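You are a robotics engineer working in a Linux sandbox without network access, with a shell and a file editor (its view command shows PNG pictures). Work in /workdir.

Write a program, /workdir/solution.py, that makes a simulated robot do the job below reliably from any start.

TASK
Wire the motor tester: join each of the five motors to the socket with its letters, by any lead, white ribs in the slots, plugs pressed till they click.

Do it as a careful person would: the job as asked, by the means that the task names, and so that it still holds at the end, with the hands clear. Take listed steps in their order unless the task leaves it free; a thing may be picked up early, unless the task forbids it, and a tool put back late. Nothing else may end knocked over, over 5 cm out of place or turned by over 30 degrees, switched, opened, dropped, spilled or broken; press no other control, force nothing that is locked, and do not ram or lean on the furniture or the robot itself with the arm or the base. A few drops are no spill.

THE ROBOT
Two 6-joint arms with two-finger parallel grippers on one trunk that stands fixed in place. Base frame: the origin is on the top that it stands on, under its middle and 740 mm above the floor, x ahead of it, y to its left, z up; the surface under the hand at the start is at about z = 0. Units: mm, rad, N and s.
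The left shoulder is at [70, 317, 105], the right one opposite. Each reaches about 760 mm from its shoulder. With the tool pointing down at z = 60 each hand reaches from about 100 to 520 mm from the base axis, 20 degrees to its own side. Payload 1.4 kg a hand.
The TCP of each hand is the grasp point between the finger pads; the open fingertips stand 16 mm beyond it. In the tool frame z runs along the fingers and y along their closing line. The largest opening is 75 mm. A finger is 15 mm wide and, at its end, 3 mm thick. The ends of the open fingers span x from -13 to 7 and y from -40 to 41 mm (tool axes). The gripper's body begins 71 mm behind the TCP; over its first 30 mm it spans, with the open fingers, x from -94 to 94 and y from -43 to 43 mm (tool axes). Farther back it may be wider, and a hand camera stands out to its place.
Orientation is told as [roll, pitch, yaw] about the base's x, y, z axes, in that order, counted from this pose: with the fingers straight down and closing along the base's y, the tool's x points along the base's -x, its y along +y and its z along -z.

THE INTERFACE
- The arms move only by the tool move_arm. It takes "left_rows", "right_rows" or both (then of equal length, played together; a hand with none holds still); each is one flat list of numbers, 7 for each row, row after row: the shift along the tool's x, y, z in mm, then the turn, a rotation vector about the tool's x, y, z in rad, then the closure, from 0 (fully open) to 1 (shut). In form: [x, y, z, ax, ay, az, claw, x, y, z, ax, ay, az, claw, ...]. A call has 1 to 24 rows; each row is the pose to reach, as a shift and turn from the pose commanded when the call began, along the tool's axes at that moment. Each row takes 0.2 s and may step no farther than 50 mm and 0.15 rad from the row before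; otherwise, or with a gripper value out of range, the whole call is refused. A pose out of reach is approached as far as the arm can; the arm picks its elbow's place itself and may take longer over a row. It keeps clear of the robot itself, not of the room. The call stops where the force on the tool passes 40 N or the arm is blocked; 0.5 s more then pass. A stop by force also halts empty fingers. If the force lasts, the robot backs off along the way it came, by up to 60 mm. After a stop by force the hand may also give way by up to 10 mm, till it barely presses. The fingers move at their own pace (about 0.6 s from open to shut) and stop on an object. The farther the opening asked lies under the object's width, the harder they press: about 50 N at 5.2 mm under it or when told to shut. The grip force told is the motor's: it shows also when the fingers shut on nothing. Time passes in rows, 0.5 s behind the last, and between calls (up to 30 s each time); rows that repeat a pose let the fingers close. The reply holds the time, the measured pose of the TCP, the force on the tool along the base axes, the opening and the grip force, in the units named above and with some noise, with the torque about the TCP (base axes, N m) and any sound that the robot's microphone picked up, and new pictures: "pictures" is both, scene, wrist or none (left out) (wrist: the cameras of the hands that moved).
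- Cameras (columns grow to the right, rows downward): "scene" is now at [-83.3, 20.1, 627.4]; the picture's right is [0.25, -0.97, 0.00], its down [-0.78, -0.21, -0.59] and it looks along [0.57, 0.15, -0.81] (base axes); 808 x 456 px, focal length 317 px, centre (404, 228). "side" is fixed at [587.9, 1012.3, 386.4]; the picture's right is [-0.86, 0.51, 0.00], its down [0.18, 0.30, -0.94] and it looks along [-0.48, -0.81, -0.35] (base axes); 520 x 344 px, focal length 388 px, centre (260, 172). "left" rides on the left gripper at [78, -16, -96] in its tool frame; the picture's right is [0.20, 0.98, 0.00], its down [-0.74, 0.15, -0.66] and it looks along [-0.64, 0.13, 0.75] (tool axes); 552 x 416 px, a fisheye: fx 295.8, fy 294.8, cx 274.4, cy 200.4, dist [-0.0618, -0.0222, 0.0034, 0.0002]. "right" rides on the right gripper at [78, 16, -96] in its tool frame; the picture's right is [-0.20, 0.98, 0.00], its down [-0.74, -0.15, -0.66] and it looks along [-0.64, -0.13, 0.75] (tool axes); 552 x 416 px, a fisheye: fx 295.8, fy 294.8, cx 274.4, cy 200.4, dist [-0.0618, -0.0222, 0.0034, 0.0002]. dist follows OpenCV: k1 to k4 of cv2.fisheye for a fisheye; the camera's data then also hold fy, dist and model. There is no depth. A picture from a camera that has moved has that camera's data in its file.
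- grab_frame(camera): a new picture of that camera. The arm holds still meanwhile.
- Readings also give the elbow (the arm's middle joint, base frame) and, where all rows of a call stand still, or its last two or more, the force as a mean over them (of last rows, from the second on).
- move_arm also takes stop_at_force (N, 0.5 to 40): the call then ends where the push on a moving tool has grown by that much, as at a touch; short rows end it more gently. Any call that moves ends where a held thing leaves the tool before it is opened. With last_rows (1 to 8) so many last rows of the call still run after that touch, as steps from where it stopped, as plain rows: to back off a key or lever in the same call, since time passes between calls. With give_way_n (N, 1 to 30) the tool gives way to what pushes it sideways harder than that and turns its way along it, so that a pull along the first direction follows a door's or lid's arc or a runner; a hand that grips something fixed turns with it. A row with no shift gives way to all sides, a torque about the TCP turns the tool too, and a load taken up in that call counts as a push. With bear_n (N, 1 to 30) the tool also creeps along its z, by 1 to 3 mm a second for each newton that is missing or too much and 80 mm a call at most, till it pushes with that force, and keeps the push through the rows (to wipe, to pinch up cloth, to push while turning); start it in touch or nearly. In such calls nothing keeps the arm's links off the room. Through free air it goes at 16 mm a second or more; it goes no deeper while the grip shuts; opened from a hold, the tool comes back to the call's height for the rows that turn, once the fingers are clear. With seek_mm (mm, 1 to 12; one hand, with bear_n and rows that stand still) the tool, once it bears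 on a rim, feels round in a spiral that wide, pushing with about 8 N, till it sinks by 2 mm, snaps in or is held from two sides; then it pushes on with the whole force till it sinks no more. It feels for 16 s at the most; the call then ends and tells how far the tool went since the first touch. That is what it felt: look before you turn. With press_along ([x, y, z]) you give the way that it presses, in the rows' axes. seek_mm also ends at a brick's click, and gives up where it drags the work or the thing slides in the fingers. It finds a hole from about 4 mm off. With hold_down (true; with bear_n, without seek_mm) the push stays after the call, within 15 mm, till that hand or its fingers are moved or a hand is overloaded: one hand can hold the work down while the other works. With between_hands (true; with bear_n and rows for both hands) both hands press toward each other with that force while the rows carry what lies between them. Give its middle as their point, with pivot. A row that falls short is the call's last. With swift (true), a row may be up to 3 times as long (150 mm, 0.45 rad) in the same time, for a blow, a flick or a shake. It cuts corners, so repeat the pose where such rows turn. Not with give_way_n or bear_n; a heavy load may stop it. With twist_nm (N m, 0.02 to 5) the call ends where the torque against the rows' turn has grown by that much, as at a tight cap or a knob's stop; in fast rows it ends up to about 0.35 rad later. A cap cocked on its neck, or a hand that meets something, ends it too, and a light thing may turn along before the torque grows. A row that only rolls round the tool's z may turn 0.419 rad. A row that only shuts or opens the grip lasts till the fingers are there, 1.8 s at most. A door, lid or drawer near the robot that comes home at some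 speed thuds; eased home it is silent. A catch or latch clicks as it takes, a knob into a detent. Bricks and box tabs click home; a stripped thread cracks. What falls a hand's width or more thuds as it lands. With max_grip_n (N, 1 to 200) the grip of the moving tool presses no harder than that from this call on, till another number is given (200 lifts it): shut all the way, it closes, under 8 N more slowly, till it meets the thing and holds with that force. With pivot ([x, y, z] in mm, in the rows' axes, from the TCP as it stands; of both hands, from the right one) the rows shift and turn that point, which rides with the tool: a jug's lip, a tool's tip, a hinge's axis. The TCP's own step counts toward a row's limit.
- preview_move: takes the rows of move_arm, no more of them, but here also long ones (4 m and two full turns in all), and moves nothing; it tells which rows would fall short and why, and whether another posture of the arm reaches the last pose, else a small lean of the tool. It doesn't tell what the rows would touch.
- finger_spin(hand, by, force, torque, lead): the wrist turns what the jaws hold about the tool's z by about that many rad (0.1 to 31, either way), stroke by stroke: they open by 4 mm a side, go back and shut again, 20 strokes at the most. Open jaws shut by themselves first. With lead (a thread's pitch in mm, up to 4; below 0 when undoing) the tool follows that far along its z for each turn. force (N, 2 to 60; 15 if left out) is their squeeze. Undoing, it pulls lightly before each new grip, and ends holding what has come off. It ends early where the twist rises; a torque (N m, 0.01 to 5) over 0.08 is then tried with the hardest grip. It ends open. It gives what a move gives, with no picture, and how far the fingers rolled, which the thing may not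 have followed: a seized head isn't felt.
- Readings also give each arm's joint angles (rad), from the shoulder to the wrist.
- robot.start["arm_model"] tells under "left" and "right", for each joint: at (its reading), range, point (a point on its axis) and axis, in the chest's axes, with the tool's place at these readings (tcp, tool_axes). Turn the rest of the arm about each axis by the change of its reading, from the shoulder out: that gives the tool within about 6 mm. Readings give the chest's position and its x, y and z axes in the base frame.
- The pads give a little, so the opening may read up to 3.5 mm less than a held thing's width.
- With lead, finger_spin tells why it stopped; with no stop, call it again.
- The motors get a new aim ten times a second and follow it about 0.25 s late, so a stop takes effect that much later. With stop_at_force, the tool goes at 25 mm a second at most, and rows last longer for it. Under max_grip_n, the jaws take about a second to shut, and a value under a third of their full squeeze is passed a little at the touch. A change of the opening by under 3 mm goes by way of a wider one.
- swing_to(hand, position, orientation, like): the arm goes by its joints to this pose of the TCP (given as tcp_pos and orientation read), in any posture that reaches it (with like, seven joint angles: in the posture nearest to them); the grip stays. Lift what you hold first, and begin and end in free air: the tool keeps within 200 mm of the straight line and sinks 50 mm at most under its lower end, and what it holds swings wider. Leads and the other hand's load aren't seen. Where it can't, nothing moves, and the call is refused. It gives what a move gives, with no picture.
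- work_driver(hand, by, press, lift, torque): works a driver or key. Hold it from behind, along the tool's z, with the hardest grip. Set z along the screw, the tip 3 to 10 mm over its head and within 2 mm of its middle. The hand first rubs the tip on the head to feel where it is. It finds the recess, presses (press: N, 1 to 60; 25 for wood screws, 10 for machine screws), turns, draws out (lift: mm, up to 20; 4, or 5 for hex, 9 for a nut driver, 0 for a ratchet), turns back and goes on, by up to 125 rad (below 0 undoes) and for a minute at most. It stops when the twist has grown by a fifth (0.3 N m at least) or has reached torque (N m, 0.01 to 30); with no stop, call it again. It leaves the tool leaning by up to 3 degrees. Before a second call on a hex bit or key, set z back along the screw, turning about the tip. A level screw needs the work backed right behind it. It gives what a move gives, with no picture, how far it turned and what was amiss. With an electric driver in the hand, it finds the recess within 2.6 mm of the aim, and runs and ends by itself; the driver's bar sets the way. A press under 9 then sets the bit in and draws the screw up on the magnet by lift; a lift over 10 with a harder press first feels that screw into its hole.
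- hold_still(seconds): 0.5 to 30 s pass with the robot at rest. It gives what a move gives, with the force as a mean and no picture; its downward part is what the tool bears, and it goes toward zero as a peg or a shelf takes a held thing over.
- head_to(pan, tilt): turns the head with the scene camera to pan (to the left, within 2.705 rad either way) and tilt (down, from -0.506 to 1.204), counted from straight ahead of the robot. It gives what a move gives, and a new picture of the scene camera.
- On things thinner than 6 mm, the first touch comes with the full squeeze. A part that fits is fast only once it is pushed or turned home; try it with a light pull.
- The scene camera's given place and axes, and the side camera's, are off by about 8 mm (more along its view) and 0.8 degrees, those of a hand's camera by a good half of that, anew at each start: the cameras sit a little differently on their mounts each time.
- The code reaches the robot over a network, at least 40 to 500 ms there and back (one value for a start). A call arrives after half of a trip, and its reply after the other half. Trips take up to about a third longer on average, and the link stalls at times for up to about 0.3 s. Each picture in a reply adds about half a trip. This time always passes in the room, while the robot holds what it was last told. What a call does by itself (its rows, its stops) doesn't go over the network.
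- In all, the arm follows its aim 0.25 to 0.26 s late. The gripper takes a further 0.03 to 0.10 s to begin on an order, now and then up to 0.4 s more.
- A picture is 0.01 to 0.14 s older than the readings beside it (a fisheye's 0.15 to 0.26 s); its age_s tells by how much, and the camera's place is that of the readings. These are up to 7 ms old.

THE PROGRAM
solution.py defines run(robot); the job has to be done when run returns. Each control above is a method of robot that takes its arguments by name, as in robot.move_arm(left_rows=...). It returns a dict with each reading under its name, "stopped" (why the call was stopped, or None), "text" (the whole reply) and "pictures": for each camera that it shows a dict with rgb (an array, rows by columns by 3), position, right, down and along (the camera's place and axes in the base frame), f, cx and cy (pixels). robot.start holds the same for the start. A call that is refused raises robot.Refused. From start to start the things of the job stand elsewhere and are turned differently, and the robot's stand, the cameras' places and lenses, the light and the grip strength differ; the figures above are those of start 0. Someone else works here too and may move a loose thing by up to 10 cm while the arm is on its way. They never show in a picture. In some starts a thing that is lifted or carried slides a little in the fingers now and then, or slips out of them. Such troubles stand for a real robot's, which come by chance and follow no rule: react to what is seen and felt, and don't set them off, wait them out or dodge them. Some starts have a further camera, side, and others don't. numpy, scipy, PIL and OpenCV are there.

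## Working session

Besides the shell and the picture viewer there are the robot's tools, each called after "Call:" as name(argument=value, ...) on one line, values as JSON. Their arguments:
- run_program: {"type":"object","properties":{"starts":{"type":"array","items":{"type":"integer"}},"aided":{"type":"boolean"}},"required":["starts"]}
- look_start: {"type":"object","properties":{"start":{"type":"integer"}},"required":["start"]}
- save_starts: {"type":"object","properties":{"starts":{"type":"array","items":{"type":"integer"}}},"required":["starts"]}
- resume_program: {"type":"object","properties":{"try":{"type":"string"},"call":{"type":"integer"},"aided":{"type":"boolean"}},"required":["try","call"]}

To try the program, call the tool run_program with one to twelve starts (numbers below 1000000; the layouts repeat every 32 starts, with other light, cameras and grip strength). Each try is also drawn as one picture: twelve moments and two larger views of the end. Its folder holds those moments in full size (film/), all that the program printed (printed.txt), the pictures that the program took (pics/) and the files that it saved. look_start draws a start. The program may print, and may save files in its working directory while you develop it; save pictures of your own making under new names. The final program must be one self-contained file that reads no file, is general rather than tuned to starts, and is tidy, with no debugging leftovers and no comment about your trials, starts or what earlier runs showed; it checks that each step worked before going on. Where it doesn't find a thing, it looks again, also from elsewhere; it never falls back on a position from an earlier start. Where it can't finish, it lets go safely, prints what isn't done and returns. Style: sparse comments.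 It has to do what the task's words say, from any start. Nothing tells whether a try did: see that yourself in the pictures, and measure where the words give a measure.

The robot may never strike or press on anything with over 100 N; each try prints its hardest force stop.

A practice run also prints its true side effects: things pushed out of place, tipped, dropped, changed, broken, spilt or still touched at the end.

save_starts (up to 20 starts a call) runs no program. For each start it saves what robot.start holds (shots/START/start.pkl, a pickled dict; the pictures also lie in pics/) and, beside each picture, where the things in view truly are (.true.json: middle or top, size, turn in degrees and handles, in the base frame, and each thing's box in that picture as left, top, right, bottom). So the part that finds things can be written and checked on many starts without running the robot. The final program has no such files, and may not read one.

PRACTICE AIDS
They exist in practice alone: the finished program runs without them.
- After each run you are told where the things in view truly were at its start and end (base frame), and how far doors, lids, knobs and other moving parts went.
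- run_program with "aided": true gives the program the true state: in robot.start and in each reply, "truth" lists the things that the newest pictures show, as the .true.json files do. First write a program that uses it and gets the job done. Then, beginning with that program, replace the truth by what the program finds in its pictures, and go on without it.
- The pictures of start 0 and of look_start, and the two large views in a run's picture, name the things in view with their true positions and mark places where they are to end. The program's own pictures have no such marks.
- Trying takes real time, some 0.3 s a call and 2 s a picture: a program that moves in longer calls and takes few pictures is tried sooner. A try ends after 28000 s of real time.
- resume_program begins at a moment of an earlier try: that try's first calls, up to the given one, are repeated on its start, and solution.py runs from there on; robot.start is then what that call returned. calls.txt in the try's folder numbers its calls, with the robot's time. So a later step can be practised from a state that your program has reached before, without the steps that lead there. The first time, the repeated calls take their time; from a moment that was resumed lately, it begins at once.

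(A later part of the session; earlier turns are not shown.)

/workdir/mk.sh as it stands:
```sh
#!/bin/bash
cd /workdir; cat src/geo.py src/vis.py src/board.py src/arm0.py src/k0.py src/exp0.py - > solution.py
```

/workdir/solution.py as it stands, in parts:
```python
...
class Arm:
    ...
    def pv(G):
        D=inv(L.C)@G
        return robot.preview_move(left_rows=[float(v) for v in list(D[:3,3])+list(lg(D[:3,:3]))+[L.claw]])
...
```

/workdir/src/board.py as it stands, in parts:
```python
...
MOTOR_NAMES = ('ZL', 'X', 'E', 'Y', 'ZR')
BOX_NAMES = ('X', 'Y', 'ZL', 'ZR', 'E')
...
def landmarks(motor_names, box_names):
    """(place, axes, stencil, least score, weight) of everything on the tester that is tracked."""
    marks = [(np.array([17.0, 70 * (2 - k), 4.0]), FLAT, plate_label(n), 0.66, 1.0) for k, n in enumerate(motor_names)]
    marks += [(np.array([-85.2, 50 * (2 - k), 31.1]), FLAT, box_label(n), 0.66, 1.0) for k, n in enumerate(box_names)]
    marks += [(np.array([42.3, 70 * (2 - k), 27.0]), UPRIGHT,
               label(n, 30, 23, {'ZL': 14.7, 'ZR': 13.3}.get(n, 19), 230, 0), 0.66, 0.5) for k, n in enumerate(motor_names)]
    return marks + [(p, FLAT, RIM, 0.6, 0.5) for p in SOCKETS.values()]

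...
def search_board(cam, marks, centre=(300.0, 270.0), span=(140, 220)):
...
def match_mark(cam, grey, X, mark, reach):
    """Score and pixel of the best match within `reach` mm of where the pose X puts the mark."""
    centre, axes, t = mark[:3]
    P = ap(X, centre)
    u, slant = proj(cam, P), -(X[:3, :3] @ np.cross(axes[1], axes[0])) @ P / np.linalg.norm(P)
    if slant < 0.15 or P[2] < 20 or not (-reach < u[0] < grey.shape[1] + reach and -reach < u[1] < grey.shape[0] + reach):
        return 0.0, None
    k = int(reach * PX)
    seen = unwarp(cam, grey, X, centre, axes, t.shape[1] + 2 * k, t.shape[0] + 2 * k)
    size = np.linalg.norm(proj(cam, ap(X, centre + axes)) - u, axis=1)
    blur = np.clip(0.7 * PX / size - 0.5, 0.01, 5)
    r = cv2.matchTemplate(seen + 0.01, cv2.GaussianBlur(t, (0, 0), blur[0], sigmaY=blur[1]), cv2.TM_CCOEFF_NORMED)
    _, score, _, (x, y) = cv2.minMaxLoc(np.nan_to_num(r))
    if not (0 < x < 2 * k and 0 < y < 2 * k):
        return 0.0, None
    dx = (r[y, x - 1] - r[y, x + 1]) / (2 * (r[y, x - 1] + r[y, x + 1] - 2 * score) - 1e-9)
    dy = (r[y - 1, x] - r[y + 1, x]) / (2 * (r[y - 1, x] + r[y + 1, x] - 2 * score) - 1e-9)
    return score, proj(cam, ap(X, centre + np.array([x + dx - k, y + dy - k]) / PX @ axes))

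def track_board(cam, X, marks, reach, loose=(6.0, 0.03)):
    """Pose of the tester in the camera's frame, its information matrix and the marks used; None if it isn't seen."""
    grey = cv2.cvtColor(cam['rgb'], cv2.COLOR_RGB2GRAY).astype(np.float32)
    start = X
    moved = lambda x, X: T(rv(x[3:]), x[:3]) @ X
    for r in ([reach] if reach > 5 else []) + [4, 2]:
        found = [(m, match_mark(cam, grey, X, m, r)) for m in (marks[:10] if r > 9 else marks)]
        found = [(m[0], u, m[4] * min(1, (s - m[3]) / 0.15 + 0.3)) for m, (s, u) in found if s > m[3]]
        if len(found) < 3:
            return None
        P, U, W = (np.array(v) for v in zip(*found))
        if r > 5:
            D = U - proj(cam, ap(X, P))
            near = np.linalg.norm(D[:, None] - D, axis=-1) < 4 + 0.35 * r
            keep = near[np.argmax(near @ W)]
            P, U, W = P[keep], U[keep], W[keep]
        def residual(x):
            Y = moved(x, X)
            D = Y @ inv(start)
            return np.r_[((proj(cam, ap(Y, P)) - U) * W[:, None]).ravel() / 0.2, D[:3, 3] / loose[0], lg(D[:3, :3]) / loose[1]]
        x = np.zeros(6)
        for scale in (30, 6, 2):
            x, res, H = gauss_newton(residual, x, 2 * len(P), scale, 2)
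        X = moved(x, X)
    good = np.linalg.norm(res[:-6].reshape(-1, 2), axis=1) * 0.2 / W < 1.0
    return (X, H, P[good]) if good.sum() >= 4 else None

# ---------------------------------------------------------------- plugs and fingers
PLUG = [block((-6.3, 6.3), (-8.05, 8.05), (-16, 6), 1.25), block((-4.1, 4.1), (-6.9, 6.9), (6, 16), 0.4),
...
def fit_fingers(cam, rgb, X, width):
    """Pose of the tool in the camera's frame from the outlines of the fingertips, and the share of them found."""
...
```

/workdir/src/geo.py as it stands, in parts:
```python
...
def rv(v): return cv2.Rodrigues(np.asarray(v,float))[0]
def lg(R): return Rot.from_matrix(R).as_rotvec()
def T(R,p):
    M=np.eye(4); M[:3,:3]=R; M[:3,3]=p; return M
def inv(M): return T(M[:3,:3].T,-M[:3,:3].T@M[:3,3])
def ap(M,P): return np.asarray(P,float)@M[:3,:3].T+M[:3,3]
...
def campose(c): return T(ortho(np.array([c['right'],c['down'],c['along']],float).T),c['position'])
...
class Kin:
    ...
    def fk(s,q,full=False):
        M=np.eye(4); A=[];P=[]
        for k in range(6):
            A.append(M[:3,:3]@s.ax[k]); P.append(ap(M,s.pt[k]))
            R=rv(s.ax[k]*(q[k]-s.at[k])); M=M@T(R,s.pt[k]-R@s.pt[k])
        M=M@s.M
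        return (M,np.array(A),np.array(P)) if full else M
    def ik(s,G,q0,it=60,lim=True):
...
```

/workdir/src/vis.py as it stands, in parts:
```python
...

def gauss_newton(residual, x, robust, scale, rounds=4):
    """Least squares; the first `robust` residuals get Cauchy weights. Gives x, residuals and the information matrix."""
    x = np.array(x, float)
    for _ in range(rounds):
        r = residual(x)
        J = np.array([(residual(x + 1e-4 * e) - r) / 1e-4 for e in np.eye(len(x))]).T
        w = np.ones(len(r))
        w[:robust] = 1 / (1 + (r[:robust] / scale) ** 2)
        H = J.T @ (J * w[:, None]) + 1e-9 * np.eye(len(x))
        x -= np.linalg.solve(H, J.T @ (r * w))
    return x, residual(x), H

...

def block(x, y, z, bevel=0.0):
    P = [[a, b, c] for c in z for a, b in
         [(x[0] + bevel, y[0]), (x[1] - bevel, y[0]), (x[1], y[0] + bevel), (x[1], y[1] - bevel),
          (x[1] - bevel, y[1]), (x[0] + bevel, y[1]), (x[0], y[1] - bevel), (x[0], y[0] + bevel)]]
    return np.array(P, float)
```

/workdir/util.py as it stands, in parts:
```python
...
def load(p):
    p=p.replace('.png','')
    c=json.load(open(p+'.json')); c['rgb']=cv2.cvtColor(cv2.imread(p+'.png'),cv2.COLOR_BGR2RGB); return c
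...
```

Call:
run_program(starts=[4])

```text
start 4: the program ran to its end; ended at 15 s after 74 calls; force stops 0; side effects: none; picture: runs/010_start4/film.png
truly, at the start (base frame, mm): red-plugged lead middle [153.0, 595.0, 3.0]; red lead plug middle [140.0, 487.0, 6.0], turned 5.0 degrees; red lead plug middle [183.0, 491.0, 6.0], turned 5.0 degrees; blue-plugged lead middle [280.0, 627.0, 3.0]; blue lead plug middle [228.0, 532.0, 6.0], turned -17.0 degrees; blue lead plug middle [270.0, 520.0, 6.0], turned -17.0 degrees; green-plugged lead middle [416.0, 626.0, 3.0]; green lead plug middle [379.0, 525.0, 6.0], turned -9.0 degrees; green lead plug middle [423.0, 518.0, 6.0], turned -9.0 degrees; yellow-plugged lead middle [46.0, -63.0, 3.0]; yellow lead plug middle [74.0, 42.0, 6.0], turned 154.0 degrees; yellow lead plug middle [113.0, 22.0, 6.0], turned 154.0 degrees; orange-plugged lead middle [223.0, -99.0, 3.0]; orange lead plug middle [210.0, 9.0, 6.0], turned 175.0 degrees; orange lead plug middle [254.0, 5.0, 6.0], turned 175.0 degrees; ring gear middle [240.0, -265.0, 14.0], turned -90.0 degrees
truly, at the end (base frame, mm): red-plugged lead middle [153.0, 595.0, 3.0]; red lead plug middle [140.0, 487.0, 6.0], turned 5.0 degrees; red lead plug middle [183.0, 491.0, 6.0], turned 5.0 degrees; blue-plugged lead middle [280.0, 627.0, 3.0]; blue lead plug middle [228.0, 532.0, 6.0], turned -17.0 degrees; blue lead plug middle [270.0, 520.0, 6.0], turned -17.0 degrees; green-plugged lead middle [416.0, 626.0, 3.0]; green lead plug middle [379.0, 525.0, 6.0], turned -9.0 degrees; green lead plug middle [423.0, 518.0, 6.0], turned -9.0 degrees; yellow-plugged lead middle [46.0, -63.0, 3.0]; yellow lead plug middle [74.0, 42.0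, 6.0], turned 154.0 degrees; yellow lead plug middle [113.0, 22.0, 6.0], turned 154.0 degrees; orange-plugged lead middle [223.0, -99.0, 3.0]; orange lead plug middle [210.0, 9.0, 6.0], turned 175.0 degrees; orange lead plug middle [254.0, 5.0, 6.0], turned 175.0 degrees; ring gear middle [240.0, -265.0, 14.0], turned -90.0 degrees
{'stopped': None, 'text': 'every row is in reach', 'every row is in reach': '', 'pictures': {}}
{'stopped': None, 'text': 'every row is in reach', 'every row is in reach': '', 'pictures': {}}
clock: 15.2
left_tcp_pos: [183.3, 299.4, 101.8]
left_orientation: [-0.005, -0.141, -0.002]
left_contact_force: [1.7, -0.5, 2.2]
left_torque: [-0.03, 0.03, 0.02]
left_grip_width: 16.3
left_finger_force: 0.1
left_joint angles: [-0.002, -0.553, 0.0, 2.3, 1.253, 1.566, -0.003]
left_elbow: [-59.0, 300.1, 330.1]
left hand out of reach, approached as far as the arm can: row 5 (row 5: the arm would meet the robot's body; short by 14.0 mm and 0.035 rad)
right_tcp_pos: [395.9, -295.5, 124.7]
right_orientation: [0.007, 0.019, -0.009]
right_contact_force: [-0.6, 0.6, 0.1]
right_torque: [0.0, -0.02, 0.01]
right_grip_width: 74.9
right_finger_force: 0.1
right_joint angles: [0.007, 0.443, 0.0, 1.286, 1.431, 1.564, 0.016]
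right_elbow: [193.0, -299.1, 343.9]
left joints allow a turn about the tool's z of: [0.0, -2.269]
chest position: [-0.1, 0.2, 105.3]
chest axes: [[1.0, 0.0, 0.0], [0.0, 1.0, 0.0], [0.0, 0.0, 1.0]]
head pan, tilt: [0.607, 1.101]
```

```bash
cd /workdir && python3 - <<'EOF'
from util import *
for o in pickle.load(open('runs/010_start4/pv.pkl','rb')):
    if 'every' not in o[3]: print(o[:3],o[3][:230].replace('\n',' | '))
EOF
```

```text
(60, 10, 160) left hand would fall short: row 1 (row 1: the arm would meet the robot's body; short by 19.0 mm and 0.035 rad; no clear posture reaches the last pose from here; it does with the tool turned by [0.0, 0.262, 0.0] rad about the base 
(60, 10, 170) left hand would fall short: row 1 (row 1: the arm would meet the robot's body; short by 12.0 mm and 0.017 rad; no clear posture reaches the last pose from here; it does with the tool turned by [-0.175, 0.192, 0.035] rad about the 
(60, 0, 160) left hand would fall short: row 1 (row 1: the arm would meet the robot's body; short by 34.0 mm and 0.0 rad; no clear posture reaches the last pose from here; it does with the tool turned by [-0.367, 0.367, 0.0] rad about the base
(60, 0, 170) left hand would fall short: row 1 (row 1: the arm would meet the robot's body; short by 27.0 mm and 0.0 rad; no clear posture reaches the last pose from here; it does with the tool turned by [-0.367, 0.367, 0.0] rad about the base
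(60, 0, 180) left hand would fall short: row 1 (row 1: the arm would meet the robot's body; short by 20.0 mm and 0.0 rad; no clear posture reaches the last pose from here; it does with the tool turned by [0.0, 0.262, 0.0] rad about the base ax
(60, 0, 190) left hand would fall short: row 1 (row 1: the arm would meet the robot's body; short by 12.0 mm and 0.0 rad; no clear posture reaches the last pose from here; it does with the tool turned by [-0.192, 0.192, 0.0] rad about the base
(60, 0, 200) left hand would fall short: row 1 (row 1: the arm would meet the robot's body; short by 6.0 mm and 0.0 rad; no clear posture reaches the last pose from here; it does with the tool turned by [-0.192, 0.192, 0.0] rad about the base 
(60, -10, 160) left hand would fall short: row 1 (row 1: the arm would meet the robot's body; short by 44.0 mm and 0.052 rad; no clear posture reaches the last pose from here; it does with the tool turned by [0.367, 0.367, 0.07] rad about the ba
(60, -10, 170) left hand would fall short: row 1 (row 1: the arm would meet the robot's body; short by 40.0 mm and 0.052 rad; no clear posture reaches the last pose from here; it does with the tool turned by [0.0, 0.524, 0.0] rad about the base 
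(60, -10, 180) left hand would fall short: row 1 (row 1: the arm would meet the robot's body; short by 33.0 mm and 0.052 rad; no clear posture reaches the last pose from here; it does with the tool turned by [-0.367, 0.367, -0.07] rad about the 
(60, -10, 190) left hand would fall short: row 1 (row 1: the arm would meet the robot's body; short by 28.0 mm and 0.052 rad; no clear posture reaches the last pose from here; it does with the tool turned by [0.175, 0.192, 0.035] rad about the b
(60, -10, 200) left hand would fall short: row 1 (row 1: the arm would meet the robot's body; short by 22.0 mm and 0.035 rad; no clear posture reaches the last pose from here; it does with the tool turned by [0.0, 0.262, 0.0] rad about the base 
(60, -10, 210) left hand would fall short: row 1 (row 1: the arm would meet the robot's body; short by 15.0 mm and 0.035 rad; no clear posture reaches the last pose from here; it does with the tool turned by [-0.175, 0.192, -0.035] rad about the
(60, -10, 220) left hand would fall short: row 1 (row 1: the arm would meet the robot's body; short by 8.0 mm and 0.017 rad; no clear posture reaches the last pose from here; it does with the tool turned by [-0.175, 0.192, -0.035] rad about the 
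(60, -20, 160) left hand would fall short: row 1 (row 1: the arm would meet the robot's body; short by 55.0 mm and 0.157 rad; no clear posture reaches the last pose from here; it does with the tool turned by [0.349, 0.367, 0.122] rad about the b
(60, -20, 170) left hand would fall short: row 1 (row 1: the arm would meet the robot's body; short by 49.0 mm and 0.157 rad; no clear posture reaches the last pose from here; it does with the tool turned by [0.349, 0.367, 0.122] rad about the b
(60, -20, 180) left hand would fall short: row 1 (row 1: the arm would meet the robot's body; short by 43.0 mm and 0.14 rad; no clear posture reaches the last pose from here; it does with the tool turned by [0.349, 0.367, 0.122] rad about the ba
(60, -20, 190) left hand would fall short: row 1 (row 1: the arm would meet the robot's body; short by 37.0 mm and 0.14 rad; no clear posture reaches the last pose from here; it does with the tool turned by [0.0, 0.524, 0.0] rad about the base a
(60, -20, 200) left hand would fall short: row 1 (row 1: the arm would meet the robot's body; short by 32.0 mm and 0.122 rad; no clear posture reaches the last pose from here; it does with the tool turned by [0.0, 0.524, 0.0] rad about the base 
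(60, -20, 210) left hand would fall short: row 1 (row 1: the arm would meet the robot's body; short by 27.0 mm and 0.105 rad; no clear posture reaches the last pose from here; it does with the tool turned by [-0.349, 0.367, -0.122] rad about the
(60, -20, 220) left hand would fall short: row 1 (row 1: the arm would meet the robot's body; short by 20.0 mm and 0.087 rad; no clear posture reaches the last pose from here; it does with the tool turned by [0.0, 0.262, 0.0] rad about the base 
(60, -30, 160) left hand would fall short: row 1 (row 1: the arm would meet the robot's body; short by 63.0 mm and 0.279 rad; no clear posture reaches the last pose from here)
(60, -30, 170) left hand would fall short: row 1 (row 1: the arm would meet the robot's body; short by 58.0 mm and 0.279 rad; no clear posture reaches the last pose from here)
(60, -30, 180) left hand would fall short: row 1 (row 1: the arm would meet the robot's body; short by 51.0 mm and 0.262 rad; no clear posture reaches the last pose from here)
(60, -30, 190) left hand would fall short: row 1 (row 1: the arm would meet the robot's body; short by 45.0 mm and 0.244 rad; no clear posture reaches the last pose from here; it does with the tool turned by [0.314, 0.367, 0.192] rad about the b
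(60, -30, 200) left hand would fall short: row 1 (row 1: the arm would meet the robot's body; short by 39.0 mm and 0.227 rad; no clear posture reaches the last pose from here; it does with the tool turned by [0.314, 0.367, 0.192] rad about the b
(60, -30, 210) left hand would fall short: row 1 (row 1: the arm would meet the robot's body; short by 34.0 mm and 0.209 rad; no clear posture reaches the last pose from here; it does with the tool turned by [0.0, 0.524, 0.0] rad about the base 
(60, -30, 220) left hand would fall short: row 1 (row 1: the arm would meet the robot's body; short by 29.0 mm and 0.192 rad; no clear posture reaches the last pose from here; it does with the tool turned by [0.0, 0.524, 0.0] rad about the base 
(95, 0, 160) left hand would fall short: row 1 (row 1: the arm would meet the robot's body; short by 9.0 mm and 0.0 rad; no clear posture reaches the last pose from here; it does with the tool turned by [0.0, 0.262, 0.0] rad about the base axe
(95, -10, 160) left hand would fall short: row 1 (row 1: the arm would meet the robot's body; short by 19.0 mm and 0.035 rad; no clear posture reaches the last pose from here; it does with the tool turned by [0.175, 0.192, 0.035] rad about the b
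(95, -10, 170) left hand would fall short: row 1 (row 1: the arm would meet the robot's body; short by 14.0 mm and 0.017 rad; no clear posture reaches the last pose from here; it does with the tool turned by [0.0, 0.262, 0.0] rad about the base 
(95, -10, 180) left hand would fall short: row 1 (row 1: the arm would meet the robot's body; short by 8.0 mm and 0.017 rad; no clear posture reaches the last pose from here; it does with the tool turned by [-0.175, 0.192, -0.035] rad about the 
(95, -20, 160) left hand would fall short: row 1 (row 1: the arm would meet the robot's body; short by 33.0 mm and 0.105 rad; no clear posture reaches the last pose from here; it does with the tool turned by [0.0, 0.524, 0.0] rad about the base 
(95, -20, 170) left hand would fall short: row 1 (row 1: the arm would meet the robot's body; short by 27.0 mm and 0.105 rad; no clear posture reaches the last pose from here; it does with the tool turned by [-0.349, 0.367, -0.122] rad about the
(95, -20, 180) left hand would fall short: row 1 (row 1: the arm would meet the robot's body; short by 21.0 mm and 0.087 rad; no clear posture reaches the last pose from here; it does with the tool turned by [0.0, 0.262, 0.0] rad about the base 
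(95, -20, 190) left hand would fall short: row 1 (row 1: the arm would meet the robot's body; short by 17.0 mm and 0.07 rad; no clear posture reaches the last pose from here; it does with the tool turned by [0.0, 0.262, 0.0] rad about the base a
(95, -20, 200) left hand would fall short: row 1 (row 1: the arm would meet the robot's body; short by 12.0 mm and 0.052 rad; no clear posture reaches the last pose from here; it does with the tool turned by [-0.175, 0.192, -0.07] rad about the 
(95, -20, 210) left hand would fall short: row 1 (row 1: the arm would meet the robot's body; short by 8.0 mm and 0.052 rad; no clear posture reaches the last pose from here; it does with the tool turned by [-0.175, 0.192, -0.07] rad about the b
(95, -20, 220) left hand would fall short: row 1 (row 1: the arm would meet the robot's body; short by 3.0 mm and 0.017 rad; no clear posture reaches the last pose from here; it does with the tool turned by [-0.175, 0.192, -0.07] rad about the b
(95, -30, 160) left hand would fall short: row 1 (row 1: the arm would meet the robot's body; short by 42.0 mm and 0.209 rad; no clear posture reaches the last pose from here; it does with the tool turned by [0.314, 0.367, 0.192] rad about the b
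(95, -30, 170) left hand would fall short: row 1 (row 1: the arm would meet the robot's body; short by 38.0 mm and 0.209 rad; no clear posture reaches the last pose from here; it does with the tool turned by [0.0, 0.524, 0.0] rad about the base 
(95, -30, 180) left hand would fall short: row 1 (row 1: the arm would meet the robot's body; short by 32.0 mm and 0.192 rad; no clear posture reaches the last pose from here; it does with the tool turned by [0.0, 0.524, 0.0] rad about the base 
(95, -30, 190) left hand would fall short: row 1 (row 1: the arm would meet the robot's body; short by 27.0 mm and 0.192 rad; no clear posture reaches the last pose from here; it does with the tool turned by [0.0, 0.524, 0.0] rad about the base 
(95, -30, 200) left hand would fall short: row 1 (row 1: the arm would meet the robot's body; short by 22.0 mm and 0.175 rad; no clear posture reaches the last pose from here; it does with the tool turned by [-0.314, 0.367, -0.192] rad about the
(95, -30, 210) left hand would fall short: row 1 (row 1: the arm would meet the robot's body; short by 16.0 mm and 0.14 rad; no clear posture reaches the last pose from here; it does with the tool turned by [0.157, 0.192, 0.087] rad about the ba
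(95, -30, 220) left hand would fall short: row 1 (row 1: the arm would meet the robot's body; short by 11.0 mm and 0.122 rad; no clear posture reaches the last pose from here; it does with the tool turned by [0.0, 0.262, 0.0] rad about the base 
```

```bash
cd /workdir
cat > t3.py <<'EOF'
from util import *
exec(open('src/k0.py').read())
MARKS=landmarks(MOTOR_NAMES,BOX_NAMES)
out={}
for s in (0,1,2,4,6,10):
    D=pickle.load(open(f'runs/009_start{s}/sweep.pkl','rb')); log=D['log']
    c=log[0]['cam']; Xn=inv(campose(c))@log[0]['M']
    mx=np.sort(np.array([l['cam']['rgb'] for l in log]),0)[-2]
    XCT,sh=fit_fingers(c,mx,Xn,np.median([l['w'] for l in log]))
    print(s,'fingers',round(sh,2),inv(XCT)[:3,3],inv(Xn)[:3,3],np.degrees(lg(XCT[:3,:3]@Xn[:3,:3].T)))
    obs=[]
    for l in log:
        r=None
        for reach in (28,40):
            r=r or track_board(l['cam'],XCT@inv(l['M'])@D['B'],MARKS,reach,(15,.07))
        if r is None: continue
        B=l['M']@inv(XCT)@r[0]; obs.append(dict(X=r[0],H=r[1],n=len(r[2]),M=l['M'],C=l['C'],q=l['q'],qc=l['qc'],F=l['F']))
        if s in(1,): print('  ',len(r[2]),B[:3,3],np.degrees(lg(B[:3,:3])))
    print(len(obs),'of',len(log))
    out[s]=dict(obs=obs,XCT=XCT,Xn=Xn,B=D['B'],start=D['start'])
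pickle.dump(out,open('obs.pkl','wb'))
EOF
python3 t3.py
```

```text
0 fingers 1.0 [  79.15  -17.31 -101.26] [ 77.16 -16.79 -96.45] [-0.23  0.07  0.31]
13 of 16
1 fingers 0.98 [ 67.8  -20.07 -87.07] [ 78.94 -16.77 -96.47] [-0.18 -0.08 -0.22]
   21 [302.9  277.29   1.88] [ 1.08 -4.74 -0.84]
   17 [301.65 278.44   4.96] [ 1.45 -4.79 -0.82]
   20 [303.82 264.25   7.64] [-0.64 -5.   -1.03]
   19 [301.74 253.86   3.16] [-2.49 -4.44 -0.95]
   15 [304.56 256.36  -2.83] [-2.45 -4.56 -0.76]
   16 [305.9  268.33   1.87] [-0.49 -5.07 -0.76]
   12 [302.07 282.11  -2.29] [ 1.86 -4.76 -0.91]
   4 [302.5  276.19   4.87] [ 0.86 -3.74 -1.07]
   14 [304.67 268.25   4.17] [-0.35 -5.06 -1.19]
   16 [301.85 254.59   1.05] [-1.78 -4.31 -1.3 ]
   10 [305.89 256.19   7.66] [-1.61 -4.88 -0.74]
   7 [296.66 241.12  -5.65] [ 3.36 -4.01 -0.9 ]
   12 [301.1  243.15  -5.31] [-4.   -3.74 -0.92]
   23 [310.68 261.59  12.92] [-1.02 -4.85 -0.69]
14 of 16
2 fingers 0.99 [ 73.7  -19.86 -99.5 ] [ 78.24 -17.24 -96.45] [-0.17 -0.   -0.1 ]
12 of 14
4 fingers 1.0 [  80.64  -11.98 -100.78] [ 78.66 -15.42 -96.42] [ 0.06 -0.67  0.15]
11 of 13
6 fingers 1.0 [  82.27  -14.42 -100.88] [ 77.99 -16.98 -96.42] [-0.26 -0.28  0.03]
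15 of 16
10 fingers 1.0 [ 84.26 -19.41 -97.26] [ 78.28 -15.02 -96.22] [-0.2  -0.08  0.16]
14 of 15
```

```bash
cd /workdir && cat > t4.py <<'EOF'
from util import *
from scipy.optimize import least_squares
O=pickle.load(open('obs.pkl','rb'))
def grav(K,q):
    M,A,P=K.fk(q,True)
    # masses at elbow, wrist, hand
    cs=[(P[1]+P[2])/2,P[2],(P[2]+P[3])/2,P[3],P[4],ap(M,[0,0,-110])]; own=[1,1,2,2,3,5]; ms=[0.8,0.4,0.5,0.4,0.4,0.9]
    t=np.zeros(6)
    for c,o,m in zip(cs,own,ms):
        for k in range(o+1): t[k]+=A[k]@np.cross(c-P[k],[0,0,-9.81*m])/1000
    return t
for s,D in O.items():
    K=Kin(D['start'],'left'); obs=[o for o in D['obs'] if o['n']>=8]
    for o in obs: o['q']=K.ik(o['M'],o['q'])[0]; o['g']=grav(K,o['q']); o['s']=np.tanh((o['qc']-o['q'])/0.003)
    for name,use in [('off',(0,0,0,0)),('off+g',(1,0,0,0)),('off+g+tilt',(1,0,1,0)),('off+g+bl',(1,1,0,0)),('off+g+gain',(1,0,0,1))]:
        def parts(x): return x[:6],x[6:12],x[12:18],x[18:24],x[24:30],x[30:36]
        def res(x,raw=False):
            b,dq,cg,bl,cm,gn=parts(x); r=[]
            B=T(rv([b[4],b[5],b[3]]),D['B'][:3,3]+b[:3]); XCT=T(rv(cm[3:]),np.zeros(3))@D['XCT']@T(np.eye(3),cm[:3])
            for o in obs:
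                M=K.fk(o['q']+dq+cg*o['g']+bl*o['s']+gn*o['q']); 
                E=inv(M)@B@inv(o['X'])@XCT
                r+=list(E[:3,3]/0.5)+list(lg(E[:3,:3])/0.003)
            if raw: return np.array(r).reshape(-1,6)*[.5,.5,.5,.172,.172,.172]
            return np.r_[r,b/[15,15,2,.1,.03 if use[2] else 1e-4,.03 if use[2] else 1e-4],dq/.04,cg/(.01 if use[0] else 1e-6),bl/(.005 if use[1] else 1e-6),cm/[1,1,1,.007,.007,.007],gn/(.02 if use[3] else 1e-6)]
        x=least_squares(res,np.zeros(36)).x; r=res(x,True)
        print(s,name.ljust(12),'rms',np.sqrt((r**2).mean(0)),'b',x[:3],np.degrees(x[3:6]),'dq',(x[6:12]*1000).round(0),'cg',(x[13:17]*1000).round(1), (x[18:24]*1000).round(1) if use[1] else (x[30:36]*1000).round(0) if use[3] else '')
EOF
python3 t4.py
```

```text
0 off          rms [0.51 0.42 0.31 0.12 0.31 0.14] b [ 1.   -3.72 -3.69] [ 0.38  0.   -0.  ] dq [ -5.  19.   3. -42.  -4.  44.] cg [0. 0. 0. 0.] 
0 off+g        rms [0.48 0.38 0.27 0.13 0.25 0.14] b [ 0.88 -3.69 -5.1 ] [ 0.36  0.   -0.  ] dq [ -5.  14. -16. -45.  -5.  43.] cg [ 0.7  4.1  6.9 13.1] 
0 off+g+tilt   rms [0.38 0.37 0.22 0.09 0.13 0.16] b [ 2.27 -3.3  -3.38] [ 0.36  0.12 -0.57] dq [ -4.   8. -17. -44.  -2.  44.] cg [ 0.8  4.1  7.8 14.3] 
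0 off+g+bl     rms [0.33 0.3  0.26 0.11 0.2  0.11] b [ 0.44 -3.62 -4.99] [ 0.4  0.  -0. ] dq [ -5.  12. -25. -42.  -3.  44.] cg [0.7 6.1 7.6 9.4] [-2.9  0.8  0.9 -1.1 -2.6 -1.1]
0 off+g+gain   rms [0.43 0.38 0.29 0.12 0.24 0.13] b [ 0.87 -3.68 -3.45] [ 0.36  0.   -0.  ] dq [ -5.  15. -11. -16.  22.  43.] cg [0.6 1.5 2.9 2.8] [ -0.  -1.  -1. -13. -17.   1.]
1 off          rms [0.49 0.68 0.44 0.29 0.34 0.12] b [-28.54  11.02   1.1 ] [-0.56 -0.   -0.  ] dq [  9.  13.  19.  65. -10.  17.] cg [0. 0. 0. 0.] 
1 off+g        rms [0.38 0.62 0.38 0.3  0.26 0.13] b [-28.77  11.08  -0.95] [-0.58 -0.   -0.  ] dq [  9.   7.   2.  60. -11.  16.] cg [ 0.8  4.1 11.4 18.7] 
1 off+g+tilt   rms [0.38 0.56 0.32 0.08 0.14 0.13] b [-26.63  10.76   1.88] [-0.55 -0.24 -0.98] dq [ 9. -6.  5. 61. -9. 16.] cg [ 0.9  3.1 12.5 14.7] 
1 off+g+bl     rms [0.32 0.62 0.3  0.22 0.18 0.14] b [-29.42  11.08  -1.39] [-0.53 -0.   -0.  ] dq [  9.   4.   6.  61. -10.  17.] cg [ 1.4  3.9 10.7 11.4] [-2.6 -0.7  0.4 -0.9 -3.8 -0.4]
1 off+g+gain   rms [0.37 0.62 0.39 0.29 0.24 0.13] b [-28.88  11.1   -0.72] [-0.58 -0.   -0.  ] dq [ 9.  9.  1. 69. 19. 16.] cg [ 0.4  3.3 10.8 12.9] [ -0.   4.   1.  -3. -19.   1.]
2 off          rms [0.78 0.68 0.71 0.44 0.35 0.14] b [-34.42   9.29   2.78] [ 0.54 -0.   -0.  ] dq [-17.  11.  21. 127. -27.  25.] cg [0. 0. 0. 0.] 
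2 off+g        rms [0.68 0.56 0.6  0.42 0.34 0.15] b [-34.79   9.75   1.53] [ 0.54 -0.   -0.  ] dq [-17.   1.  36. 120. -27.  25.] cg [ 1.4 -2.1  9.5 16.7] 
2 off+g+tilt   rms [0.64 0.46 0.45 0.12 0.17 0.13] b [-31.68   8.69   5.87] [ 0.31 -0.46 -1.41] dq [-16. -14.  39. 118. -26.  20.] cg [ 1.1 -3.  15.6 21.2] 
2 off+g+bl     rms [0.63 0.6  0.47 0.35 0.3  0.15] b [-35.51   9.66   1.98] [ 0.55 -0.   -0.  ] dq [-18.  -1.  41. 122. -25.  25.] cg [ 1.7 -3.1 10.   5.2] [-3.5 -1.1  0.1 -0.9 -4.3 -0.3]
2 off+g+gain   rms [0.69 0.63 0.58 0.42 0.26 0.14] b [-35.12   9.87   0.39] [ 0.58 -0.   -0.  ] dq [-17.  -1.  35. 112.   8.  25.] cg [ 1.8 -1.6 10.9 11.4] [ -1.  -1.   1.   5. -22.   1.]
4 off          rms [0.47 0.37 0.41 0.12 0.18 0.11] b [-7.16  5.75 -1.94] [-0.54  0.   -0.  ] dq [  4.  16.   6.  29. -31. -26.] cg [ 0. -0. -0.  0.] 
4 off+g        rms [0.45 0.39 0.41 0.12 0.15 0.12] b [-7.22  5.75 -1.93] [-0.53 -0.   -0.  ] dq [  4.  13.  -1.  29. -31. -26.] cg [ 0.7  1.3 -2.4  1.8] 
4 off+g+tilt   rms [0.31 0.38 0.25 0.12 0.09 0.11] b [-6.11  5.72 -0.94] [-0.56 -0.03 -0.48] dq [  4.   8.  -7.  30. -31. -27.] cg [ 0.9  2.3 -0.7  9.5] 
4 off+g+bl     rms [0.42 0.42 0.41 0.12 0.15 0.12] b [-7.32  5.62 -1.9 ] [-0.53 -0.   -0.  ] dq [  4.  12.  -3.  30. -31. -27.] cg [ 0.8  1.7 -2.3  2.8] [ 0.6  0.4  0.3  0.2 -0.5  0.9]
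4 off+g+gain   rms [0.33 0.41 0.38 0.13 0.14 0.1 ] b [-6.86  5.88 -0.89] [-0.58 -0.   -0.  ] dq [  4.  16.  -9.  44. -27. -28.] cg [ 0.6 -0.3 -2.3 -5. ] [-3.  5.  5. -6. -3. -1.]
6 off          rms [0.49 0.45 0.51 0.19 0.36 0.16] b [-2.54 -5.01 -2.87] [ 0.71 -0.   -0.  ] dq [ -6.  16.  10. -12.  19. -33.] cg [0. 0. 0. 0.] 
6 off+g        rms [0.45 0.33 0.46 0.21 0.29 0.16] b [-2.8  -4.97 -4.81] [ 0.67 -0.   -0.  ] dq [ -6.   9.  -4. -16.  19. -34.] cg [ 1.   3.6  9.6 13.1] 
6 off+g+tilt   rms [0.4  0.34 0.2  0.1  0.13 0.13] b [-0.9  -4.82 -2.21] [ 0.69  0.02 -0.82] dq [ -6.  -1.  -9. -15.  19. -34.] cg [ 1.2  4.1  9.7 18.1] 
6 off+g+bl     rms [0.39 0.37 0.44 0.14 0.26 0.11] b [-2.99 -4.8  -5.02] [ 0.67 -0.   -0.  ] dq [ -6.   8.  -4. -13.  19. -34.] cg [ 1.2  3.5 11.1  8.2] [-2.4 -0.1  0.2 -0.6 -3.1  0.4]
6 off+g+gain   rms [0.41 0.31 0.48 0.22 0.29 0.14] b [-2.34 -4.97 -3.15] [ 0.66 -0.   -0.  ] dq [ -6.  13.  -6.   8.  27. -34.] cg [0.5 2.  5.9 5.3] [ -2.   1.  -0. -10.  -5.   1.]
10 off          rms [0.61 0.5  0.59 0.21 0.22 0.12] b [-28.32   1.65  -2.81] [ 0.4  0.  -0. ] dq [-13.  13.  15.  16. -34.  15.] cg [0. 0. 0. 0.] 
10 off+g        rms [0.59 0.51 0.59 0.21 0.22 0.12] b [-28.31   1.67  -2.88] [ 0.38  0.   -0.  ] dq [-13.  12.   2.  16. -34.  15.] cg [0.1 2.6 0.4 5.6] 
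10 off+g+tilt   rms [0.45 0.59 0.28 0.11 0.11 0.14] b [-26.31   1.74  -0.68] [ 0.32  0.01 -0.85] dq [-12.   2.  -1.  15. -32.  14.] cg [ 0.4  2.8  3.9 14.5] 
10 off+g+bl     rms [0.44 0.47 0.46 0.15 0.16 0.09] b [-29.34   1.89  -3.58] [ 0.43  0.   -0.  ] dq [-13.   7.   4.  17. -32.  15.] cg [ 0.7  2.7  0.8 -4. ] [-2.9 -1.   0.7 -0.8 -3.1 -0.7]
10 off+g+gain   rms [0.56 0.49 0.59 0.2  0.23 0.11] b [-28.2    1.63  -2.65] [ 0.4  0.  -0. ] dq [-13.  13.   4.  26. -12.  15.] cg [ 0.1  1.5 -0.1 -1.3] [ -0.  -1.  -0.  -4. -14.   1.]
```

```bash
cd /workdir
cat > src/s0_geo.py <<'EOF'
"""Wires the motor tester with the left arm.

Each plug is picked up where it lies, stood upright between the fingers against the end of the socket box,
and pressed into its socket under the hand camera. All poses are in the tester's frame (mm, rad).
"""
import cv2
import numpy as np
from scipy.spatial.transform import Rotation

UP = np.array([0.0, 0.0, 1.0])
rad = np.radians
norm = np.linalg.norm


# ---------------------------------------------------------------- geometry
def rot(v):
    return cv2.Rodrigues(np.asarray(v, float))[0]


def rotvec(R):
    return Rotation.from_matrix(R).as_rotvec()


def pose(R=None, p=(0, 0, 0)):
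    M = np.eye(4)
    M[:3, 3] = p
    if R is not None:
        M[:3, :3] = R
    return M


def inv(M):
    return pose(M[:3, :3].T, -M[:3, :3].T @ M[:3, 3])


def apply(M, P):
    return np.asarray(P, float) @ M[:3, :3].T + M[:3, 3]


def twist(x):
    return pose(rot(x[3:6]), x[:3])


def untwist(M):
    return np.r_[M[:3, 3], rotvec(M[:3, :3])]


def shifted(M, d):
    return pose(M[:3, :3], M[:3, 3] + d)


def unit(v):
    return np.asarray(v, float) / (norm(v) + 1e-12)


def axes(x, z):
    """Rotation with this z axis and its x axis as near to x as can be."""
    z = unit(z)
    x = unit(x - (x @ z) * z)
    return np.array([x, np.cross(z, x), z]).T


def leaning(heading, lean):
    """Tool pointing down with the camera towards `heading`; a positive lean swings the fingertips that way."""
    h = unit([heading[0], heading[1], 0.0])
    return axes(UP * np.sin(lean) + h * np.cos(lean), h * np.sin(lean) - UP * np.cos(lean))


def camera_pose(cam):
    return pose(axes(np.array(cam['right'], float), cam['along']), cam['position'])


def project(cam, P):
    P = np.asarray(P, float)
    if 'dist' not in cam:
        return P[..., :2] / np.maximum(P[..., 2:], 1e-3) * cam['f'] + [cam['cx'], cam['cy']]
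    r = np.hypot(P[..., 0], P[..., 1]) + 1e-9
    t = np.minimum(np.arctan2(r, P[..., 2]), 1.5)
    d = t * np.polyval([*cam['dist'][::-1], 1], t * t) / r
    return np.stack([cam['f'] * d * P[..., 0] + cam['cx'], cam['fy'] * d * P[..., 1] + cam['cy']], -1)


def ray(cam, U):
    U = np.asarray(U, float)
    x, y = (U[..., 0] - cam['cx']) / cam['f'], (U[..., 1] - cam['cy']) / cam.get('fy', cam['f'])
    d = np.hypot(x, y) + 1e-9
    t = np.arctan(d)
    if 'dist' in cam:
        for _ in range(10):
            t = d / np.polyval([*cam['dist'][::-1], 1], np.minimum(t * t, 2.2))
    return np.stack([np.sin(t) * x / d, np.sin(t) * y / d, np.cos(t)], -1)


def gauss_newton(residual, x, robust=0, scale=1.0, rounds=4):
    """Least squares; the first `robust` residuals get Cauchy weights. Gives x, the residuals and the weighted Jacobian."""
    x = np.array(x, float)
    for _ in range(rounds):
        r = residual(x)
        w = np.ones(len(r))
        w[:robust] = (1 + (r[:robust] / scale) ** 2) ** -0.5
        J = np.array([(residual(x + 1e-5 * e) - r) / 1e-5 for e in np.eye(len(x))]).T * w[:, None]
        x -= np.linalg.solve(J.T @ J + 1e-9 * np.eye(len(x)), J.T @ (r * w))
    return x, residual(x), J


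EOF
python3 - <<'EOF'
import re
def conv(s):
    s=re.sub(r'\bap\(','apply(',s); s=re.sub(r'\bproj\(','project(',s); s=re.sub(r'\brv\(','rot(',s); s=re.sub(r'\blg\(','rotvec(',s)
    s=s.replace('campose(','camera_pose(').replace('np.linalg.norm','norm'); s=re.sub(r'\bpose\b(?=\(x\)|, x, prior| = lambda)','place',s); s=re.sub(r'(?<![\w.])T\(np.eye\(3\), ','pose(p=',s); s=re.sub(r'(?<![\w.])T\(','pose(',s)
    return s
v=conv(open('src/vis.py').read()); v=v[:v.index('def gauss_newton')]+v[v.index('def block'):]
open('src/s1_vis.py','w').write(v+'\n\n')
b=conv(open('src/board.py').read()); i=b.index('# ---------------------------------------------------------------- plugs and')
open('src/s3_plug.py','w').write(b[i:].replace('place(x), P[k])) - E','place(x), P[k])) - E')+'\n\n')
b=b[:i]; j=b.index('def track_board')
b=b[:j]+'''def track_board(cam, X, marks, reach, doubt):
    """The tester's pose in the camera's frame, starting from X, which may be off by `doubt` (mm, rad).

    Gives the pose, its information matrix and the number of marks that agree; None if it isn't seen.
    """
    grey = cv2.cvtColor(cam['rgb'], cv2.COLOR_RGB2GRAY).astype(np.float32)
    x, spread = np.zeros(6), np.repeat(doubt, 3)
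    for r in ([reach] if reach > 5 else []) + [4, 2]:
        Y = twist(x) @ X
        found = [(m, match_mark(cam, grey, Y, m, r)) for m in (marks[:10] if r > 9 else marks)]
        found = [(m[0], u, m[4] * min(1, (s - m[3]) / 0.15 + 0.3)) for m, (s, u) in found if s > m[3]]
        if len(found) < 2:
            return None
        P, U, W = (np.array(v) for v in zip(*found))
        if r > 5:
            D = U - project(cam, apply(Y, P))
            near = norm(D[:, None] - D, axis=-1) < 4 + 0.35 * r
            P, U, W = (v[near[np.argmax(near @ W)]] for v in (P, U, W))

        def residual(x):
            return np.r_[((project(cam, apply(twist(x) @ X, P)) - U) * W[:, None]).ravel() / 0.2, x / spread]
        for scale in (30, 6, 2):
            x, res, J = gauss_newton(residual, x, 2 * len(P), scale, 2)
    agree = (norm(res[:-6].reshape(-1, 2), axis=1) * 0.2 / W < 1.0).sum()
    return (twist(x) @ X, J[:-6].T @ J[:-6], agree) if agree >= (4 if reach > 9 else 2) else None


'''
open('src/s2_board.py','w').write(b)
EOF
cat > src/s4_arm.py <<'EOF'
# ---------------------------------------------------------------- the arm
JOINTS = [0, 1, 3, 4, 5, 6]
FRICTION = np.array([5.0, 9.0, 10.0, 7.0, 7.0, 7.0]) / 1000
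MASSES = [(1, 0.8), (1, 0.4), (2, 0.5), (2, 0.4), (3, 0.4), (5, 0.9)]


class Chain:
    """The left arm's kinematics as its motors read them, in the base frame."""

    def __init__(self, start):
        model, chest = start['arm_model']['left'], np.array(start['chest position'], float)
        self.zero, self.range, self.points, self.axes = (np.array(model[k], float)[JOINTS] for k in ('at', 'range', 'point', 'axis'))
        self.points += chest
        self.axes /= norm(self.axes, axis=1, keepdims=True)
        self.tool = pose(axes(np.array(model['tool_axes'][0]), model['tool_axes'][2]), chest + model['tcp'])

    def links(self, q):
        M, A, P = np.eye(4), [], []
        for axis, point, angle in zip(self.axes, self.points, q - self.zero):
            A.append(M[:3, :3] @ axis)
            P.append(M[:3, :3] @ point + M[:3, 3])
            R = rot(axis * angle)
            M = M @ pose(R, point - R @ point)
        return M @ self.tool, np.array(A), np.array(P)

    def forward(self, q):
        return self.links(q)[0]

    def inverse(self, G, q):
        """Joint angles near q that give G, whatever the joints' ranges; None if there are none."""
        for _ in range(40):
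            M, A, P = self.links(q)
            miss = np.r_[(G[:3, 3] - M[:3, 3]) / 200, rotvec(G[:3, :3] @ M[:3, :3].T)]
            if np.abs(miss).max() < 1e-4:
                return q
            J = np.vstack([np.cross(A, M[:3, 3] - P).T / 200, A.T])
            step = np.linalg.solve(J.T @ J + 1e-4 * np.eye(6), J.T @ miss)
            q = q + step * min(1, 0.5 / np.abs(step).max())
        return None

    def load(self, q):
        """Rough torque of the arm's own weight at each joint."""
        M, A, P = self.links(q)
        centres = [(P[1] + P[2]) / 2, P[2], (P[2] + P[3]) / 2, P[3], P[4], apply(M, [0, 0, -110])]
        levers = np.array(centres)[:, None] - P
        weights = np.array([[m * (k <= last) for k in range(6)] for last, m in MASSES]) * 9.81e-3
        return (weights * (levers[..., 0] * A[:, 1] - levers[..., 1] * A[:, 0])).sum(0)


class Calibration:
    """Where the tool and its camera truly are, fitted to the hand camera's views of the tester.

    Unknowns: the base's pose, the joints' offsets, their sag under load and the camera's mount.
    """
    MEAN = np.r_[0, 0, 0, 0, 0.012, 0, np.zeros(6), 0.001, 0.003, 0.007, 0.015, np.zeros(6)]
    SPREAD = np.r_[20, 12, 5, 0.008, 0.008, 0.03, 0.01, 0.015, 0.025, 0.07, 0.035, 0.035,
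                   0.0005, 0.002, 0.005, 0.006, 0.8, 0.8, 0.8, 0.007, 0.007, 0.007]
    SCATTER = np.diag(np.repeat([0.5, 0.0025], 3) ** 2)

    def __init__(self, chain, board, mount):
        self.chain, self.board, self.first_mount, self.views = chain, board, mount, []
        self.x = np.zeros(len(self.MEAN))
        self.base, self.offsets, self.sag, self.mount = self.unpack(self.x)

    def unpack(self, x):
        mount = self.first_mount @ pose(rot(x[19:22]))
        return inv(self.board) @ twist(x[:6]), x[6:12], np.r_[0, x[12:16], 0], shifted(mount, x[16:19])

    def tool(self, q):
        return self.base @ self.chain.forward(q + self.offsets + self.sag * self.chain.load(q))

    def joints(self, G, q):
        true = self.chain.inverse(inv(self.base) @ G, q + self.offsets)
        return None if true is None else true - self.offsets - self.sag * self.chain.load(true - self.offsets)

    def add(self, q, X, information):
        values, vectors = np.linalg.eigh(information @ np.linalg.inv(np.eye(6) + self.SCATTER @ information))
        self.views.append((q, self.chain.load(q), inv(X), (vectors * np.sqrt(np.maximum(values, 0))).T))
        self.views = self.views[:8] + self.views[8:][-24:]

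        def residual(x):
            base, offsets, sag, mount = self.unpack(x)
            misses = [root @ untwist(inv(base @ self.chain.forward(q + offsets + sag * load) @ mount) @ seen)
                      for q, load, seen, root in self.views]
            return np.r_[np.ravel(misses), (x - self.MEAN) / self.SPREAD]
        few = len(self.views) < 5
        self.x = gauss_newton(residual, self.x, 6 * len(self.views), 30 if few else 3, 4 if few else 1)[0]
        self.base, self.offsets, self.sag, self.mount = self.unpack(self.x)


class Arm:
    def __init__(self, robot, board):
        self.robot, self.chain = robot, Chain(robot.start)
        self.q = np.array(robot.start['left_joint angles'])[JOINTS]
        self.read(robot.start)
        self.command, self.claw = self.q, 1 - min(self.width, 75) / 75
        mount = inv(self.chain.forward(self.q)) @ camera_pose(robot.start['pictures']['left'])
        self.calibration = Calibration(self.chain, board, mount)

    def read(self, reply):
        R = Rotation.from_euler('xyz', reply['left_orientation']).as_matrix() @ np.diag([-1.0, 1, -1])
        q = np.array(reply['left_joint angles'])[JOINTS]
        exact = self.chain.inverse(pose(R, reply['left_tcp_pos']), q)
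        self.q = q if exact is None else exact
        self.width, self.force, self.reply = reply['left_grip_width'], np.array(reply['left_contact_force']), reply
        self.picture = reply['pictures'].get('left')

    @property
    def tool(self):
        return self.calibration.tool(self.q)

    def rows(self, path):
        back = inv(self.chain.forward(self.command))
        return [float(v) for q in path for v in (*untwist(back @ self.chain.forward(q)), self.claw)]

    def follow(self, path, width=None, look=False, rest=0, **options):
        """Run through these joint angles. False if the arm was stopped or fell short."""
        if width is not None:
            self.claw = 1 - width / 75
        path = list(path) + [path[-1]] * (rest + look)
        while path:
            part, path = path[:24], path[24:]
            pictures = {'pictures': 'wrist'} if look and not path else {}
            self.read(self.robot.move_arm(left_rows=self.rows(part), **pictures, **options))
            self.command = part[-1]
            if self.reply['stopped'] or 'out of reach' in self.reply['text']:
                dbg('STOP', self.reply['stopped'], [l for l in self.reply['text'].split('\n') if 'reach' in l])
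                self.command = self.q
                return False
        return True

    def between(self, a, b, step=35.0, turn=0.13):
        """Joint angles from a to b, close enough to each other to be rows."""
        n = 1
        while True:
            path = [a + (b - a) * k / n for k in range(n + 1)]
            poses = [self.chain.forward(q) for q in path]
            moves = np.array([untwist(inv(u) @ v) for u, v in zip(poses, poses[1:])])
            over = max(norm(moves[:, :3], axis=1).max() / step, norm(moves[:, 3:], axis=1).max() / turn)
            if over <= 1:
                return path[1:]
            n = max(n + 1, int(n * over))

    def limited(self, q):
        return np.clip(q, self.chain.range[:, 0] + 0.004, self.chain.range[:, 1] - 0.004)

    def ahead(self, q, start):
        """The command that brings the joints from `start` to rest at q, friction allowed for."""
        return self.limited(q + FRICTION * np.clip((q - start) / 0.0015, -1, 1))

    def go(self, poses, step=35.0, turn=0.13, **options):
        """Move through these poses of the tool."""
        path, last = [self.command], self.q
        for G in poses:
            q = self.calibration.joints(G, last)
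            if q is None:
                return False
            path += self.between(path[-1], self.ahead(q, last), step, turn)
            last = q
        return self.follow(path[1:], **options)
EOF
cat > src/dbg.py <<'EOF'
import pickle as _pickle, time as _time
np.set_printoptions(suppress=True,precision=2,linewidth=200)
def dbg(*a): print(*a)
def deg(x): return np.degrees(x)
EOF
cat > b.sh <<'EOF'
#!/bin/bash
# dev build: parts + debug helpers + stdin
cd /workdir; cat src/s[0-9]*.py src/dbg.py - > solution.py
EOF
chmod +x b.sh
cat > src/x0.py <<'EOF'
MARKS=landmarks(MOTOR_NAMES,BOX_NAMES)
def fix(arm,reach=4,doubt=(1.5,0.008),add=True):
    c=arm.calibration; X0=inv(arm.tool@c.mount)
    r=track_board(arm.picture,X0,MARKS,reach,doubt)
    if r is None: dbg('no board'); return arm.tool
    G=inv(r[0])@inv(c.mount); e=untwist(inv(arm.tool)@G)
    dbg('  board n',r[2],'innov',e[:3],deg(e[3:]))
    if add: c.add(arm.q,r[0],r[1])
    return inv(r[0])@inv(c.mount)
def begin(robot):
    sc,B=search_board(robot.start['pictures']['scene'],MARKS)
    arm=Arm(robot,B); c=arm.calibration
    G=arm.tool; out=unit((G[:3,3]-apply(c.base,arm.chain.points[0]))*[1,1,0])
    arm.go([shifted(G,40*UP-50*out)],width=30)
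    pics=[]
    for p,yaw,al in [((-20,70,150),180,-10),((-20,-110,140),150,-15),((-50,170,150),-140,-10),((20,0,120),180,-5)]:
        arm.go([pose(leaning([np.cos(rad(yaw)),np.sin(rad(yaw))],rad(al)),p)],look=True,rest=1); pics.append((arm.q,arm.picture))
    X,sh=fit_fingers(arm.picture,np.max([p['rgb'] for q,p in pics],0),inv(c.mount),arm.width); c.first_mount=c.mount=inv(X); dbg('fingers',sh,c.mount[:3,3])
    for k,(q,p) in enumerate(pics):
        arm.q,arm.picture=q,p; fix(arm,30 if k<2 else 12,(15,.07) if k<2 else (6,.03))
    dbg(c.x[:3],deg(c.x[3:6]),c.offsets*1000)
    return arm
EOF
cat src/x0.py - <<'EOF' | ./b.sh
def run(robot):
    arm=begin(robot); c=arm.calibration; rng=np.random.default_rng(0)
    G=pose(leaning([-1,0],0),[-30,50,120])
    for k in range(8):
        G=shifted(G,rng.normal(0,[15,3,3,1.5][k%4],3)); q=c.joints(G,arm.q); s=''
        for it in range(3):
            q0=arm.q; arm.go([G],step=[12,4,4][it],rest=1); s+=f'{(arm.tool-G)[:3,3].round(1)} '
            if it==0: s2=f'{((q-q0)*1000).round(0)} {((arm.command-arm.q)*1000).round(0)}'
        print(s,s2)
    for k in range(2):
        arm.read(robot.hold_still(seconds=3)); print('creep',((arm.command-arm.q)*1000).round(1))
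    M=arm.chain.forward(arm.q+0.02); t=arm.reply['clock']
    r=robot.swing_to(hand='left',position=[float(v) for v in M[:3,3]],orientation=[float(v) for v in Rotation.from_matrix(M[:3,:3]@np.diag([-1.,1,-1])).as_euler('xyz')])
    q=arm.q+0.02; arm.read(r); print('swing',r['clock']-t,((q-arm.q)*1000).round(1))
EOF
```

```text
(no output)
```

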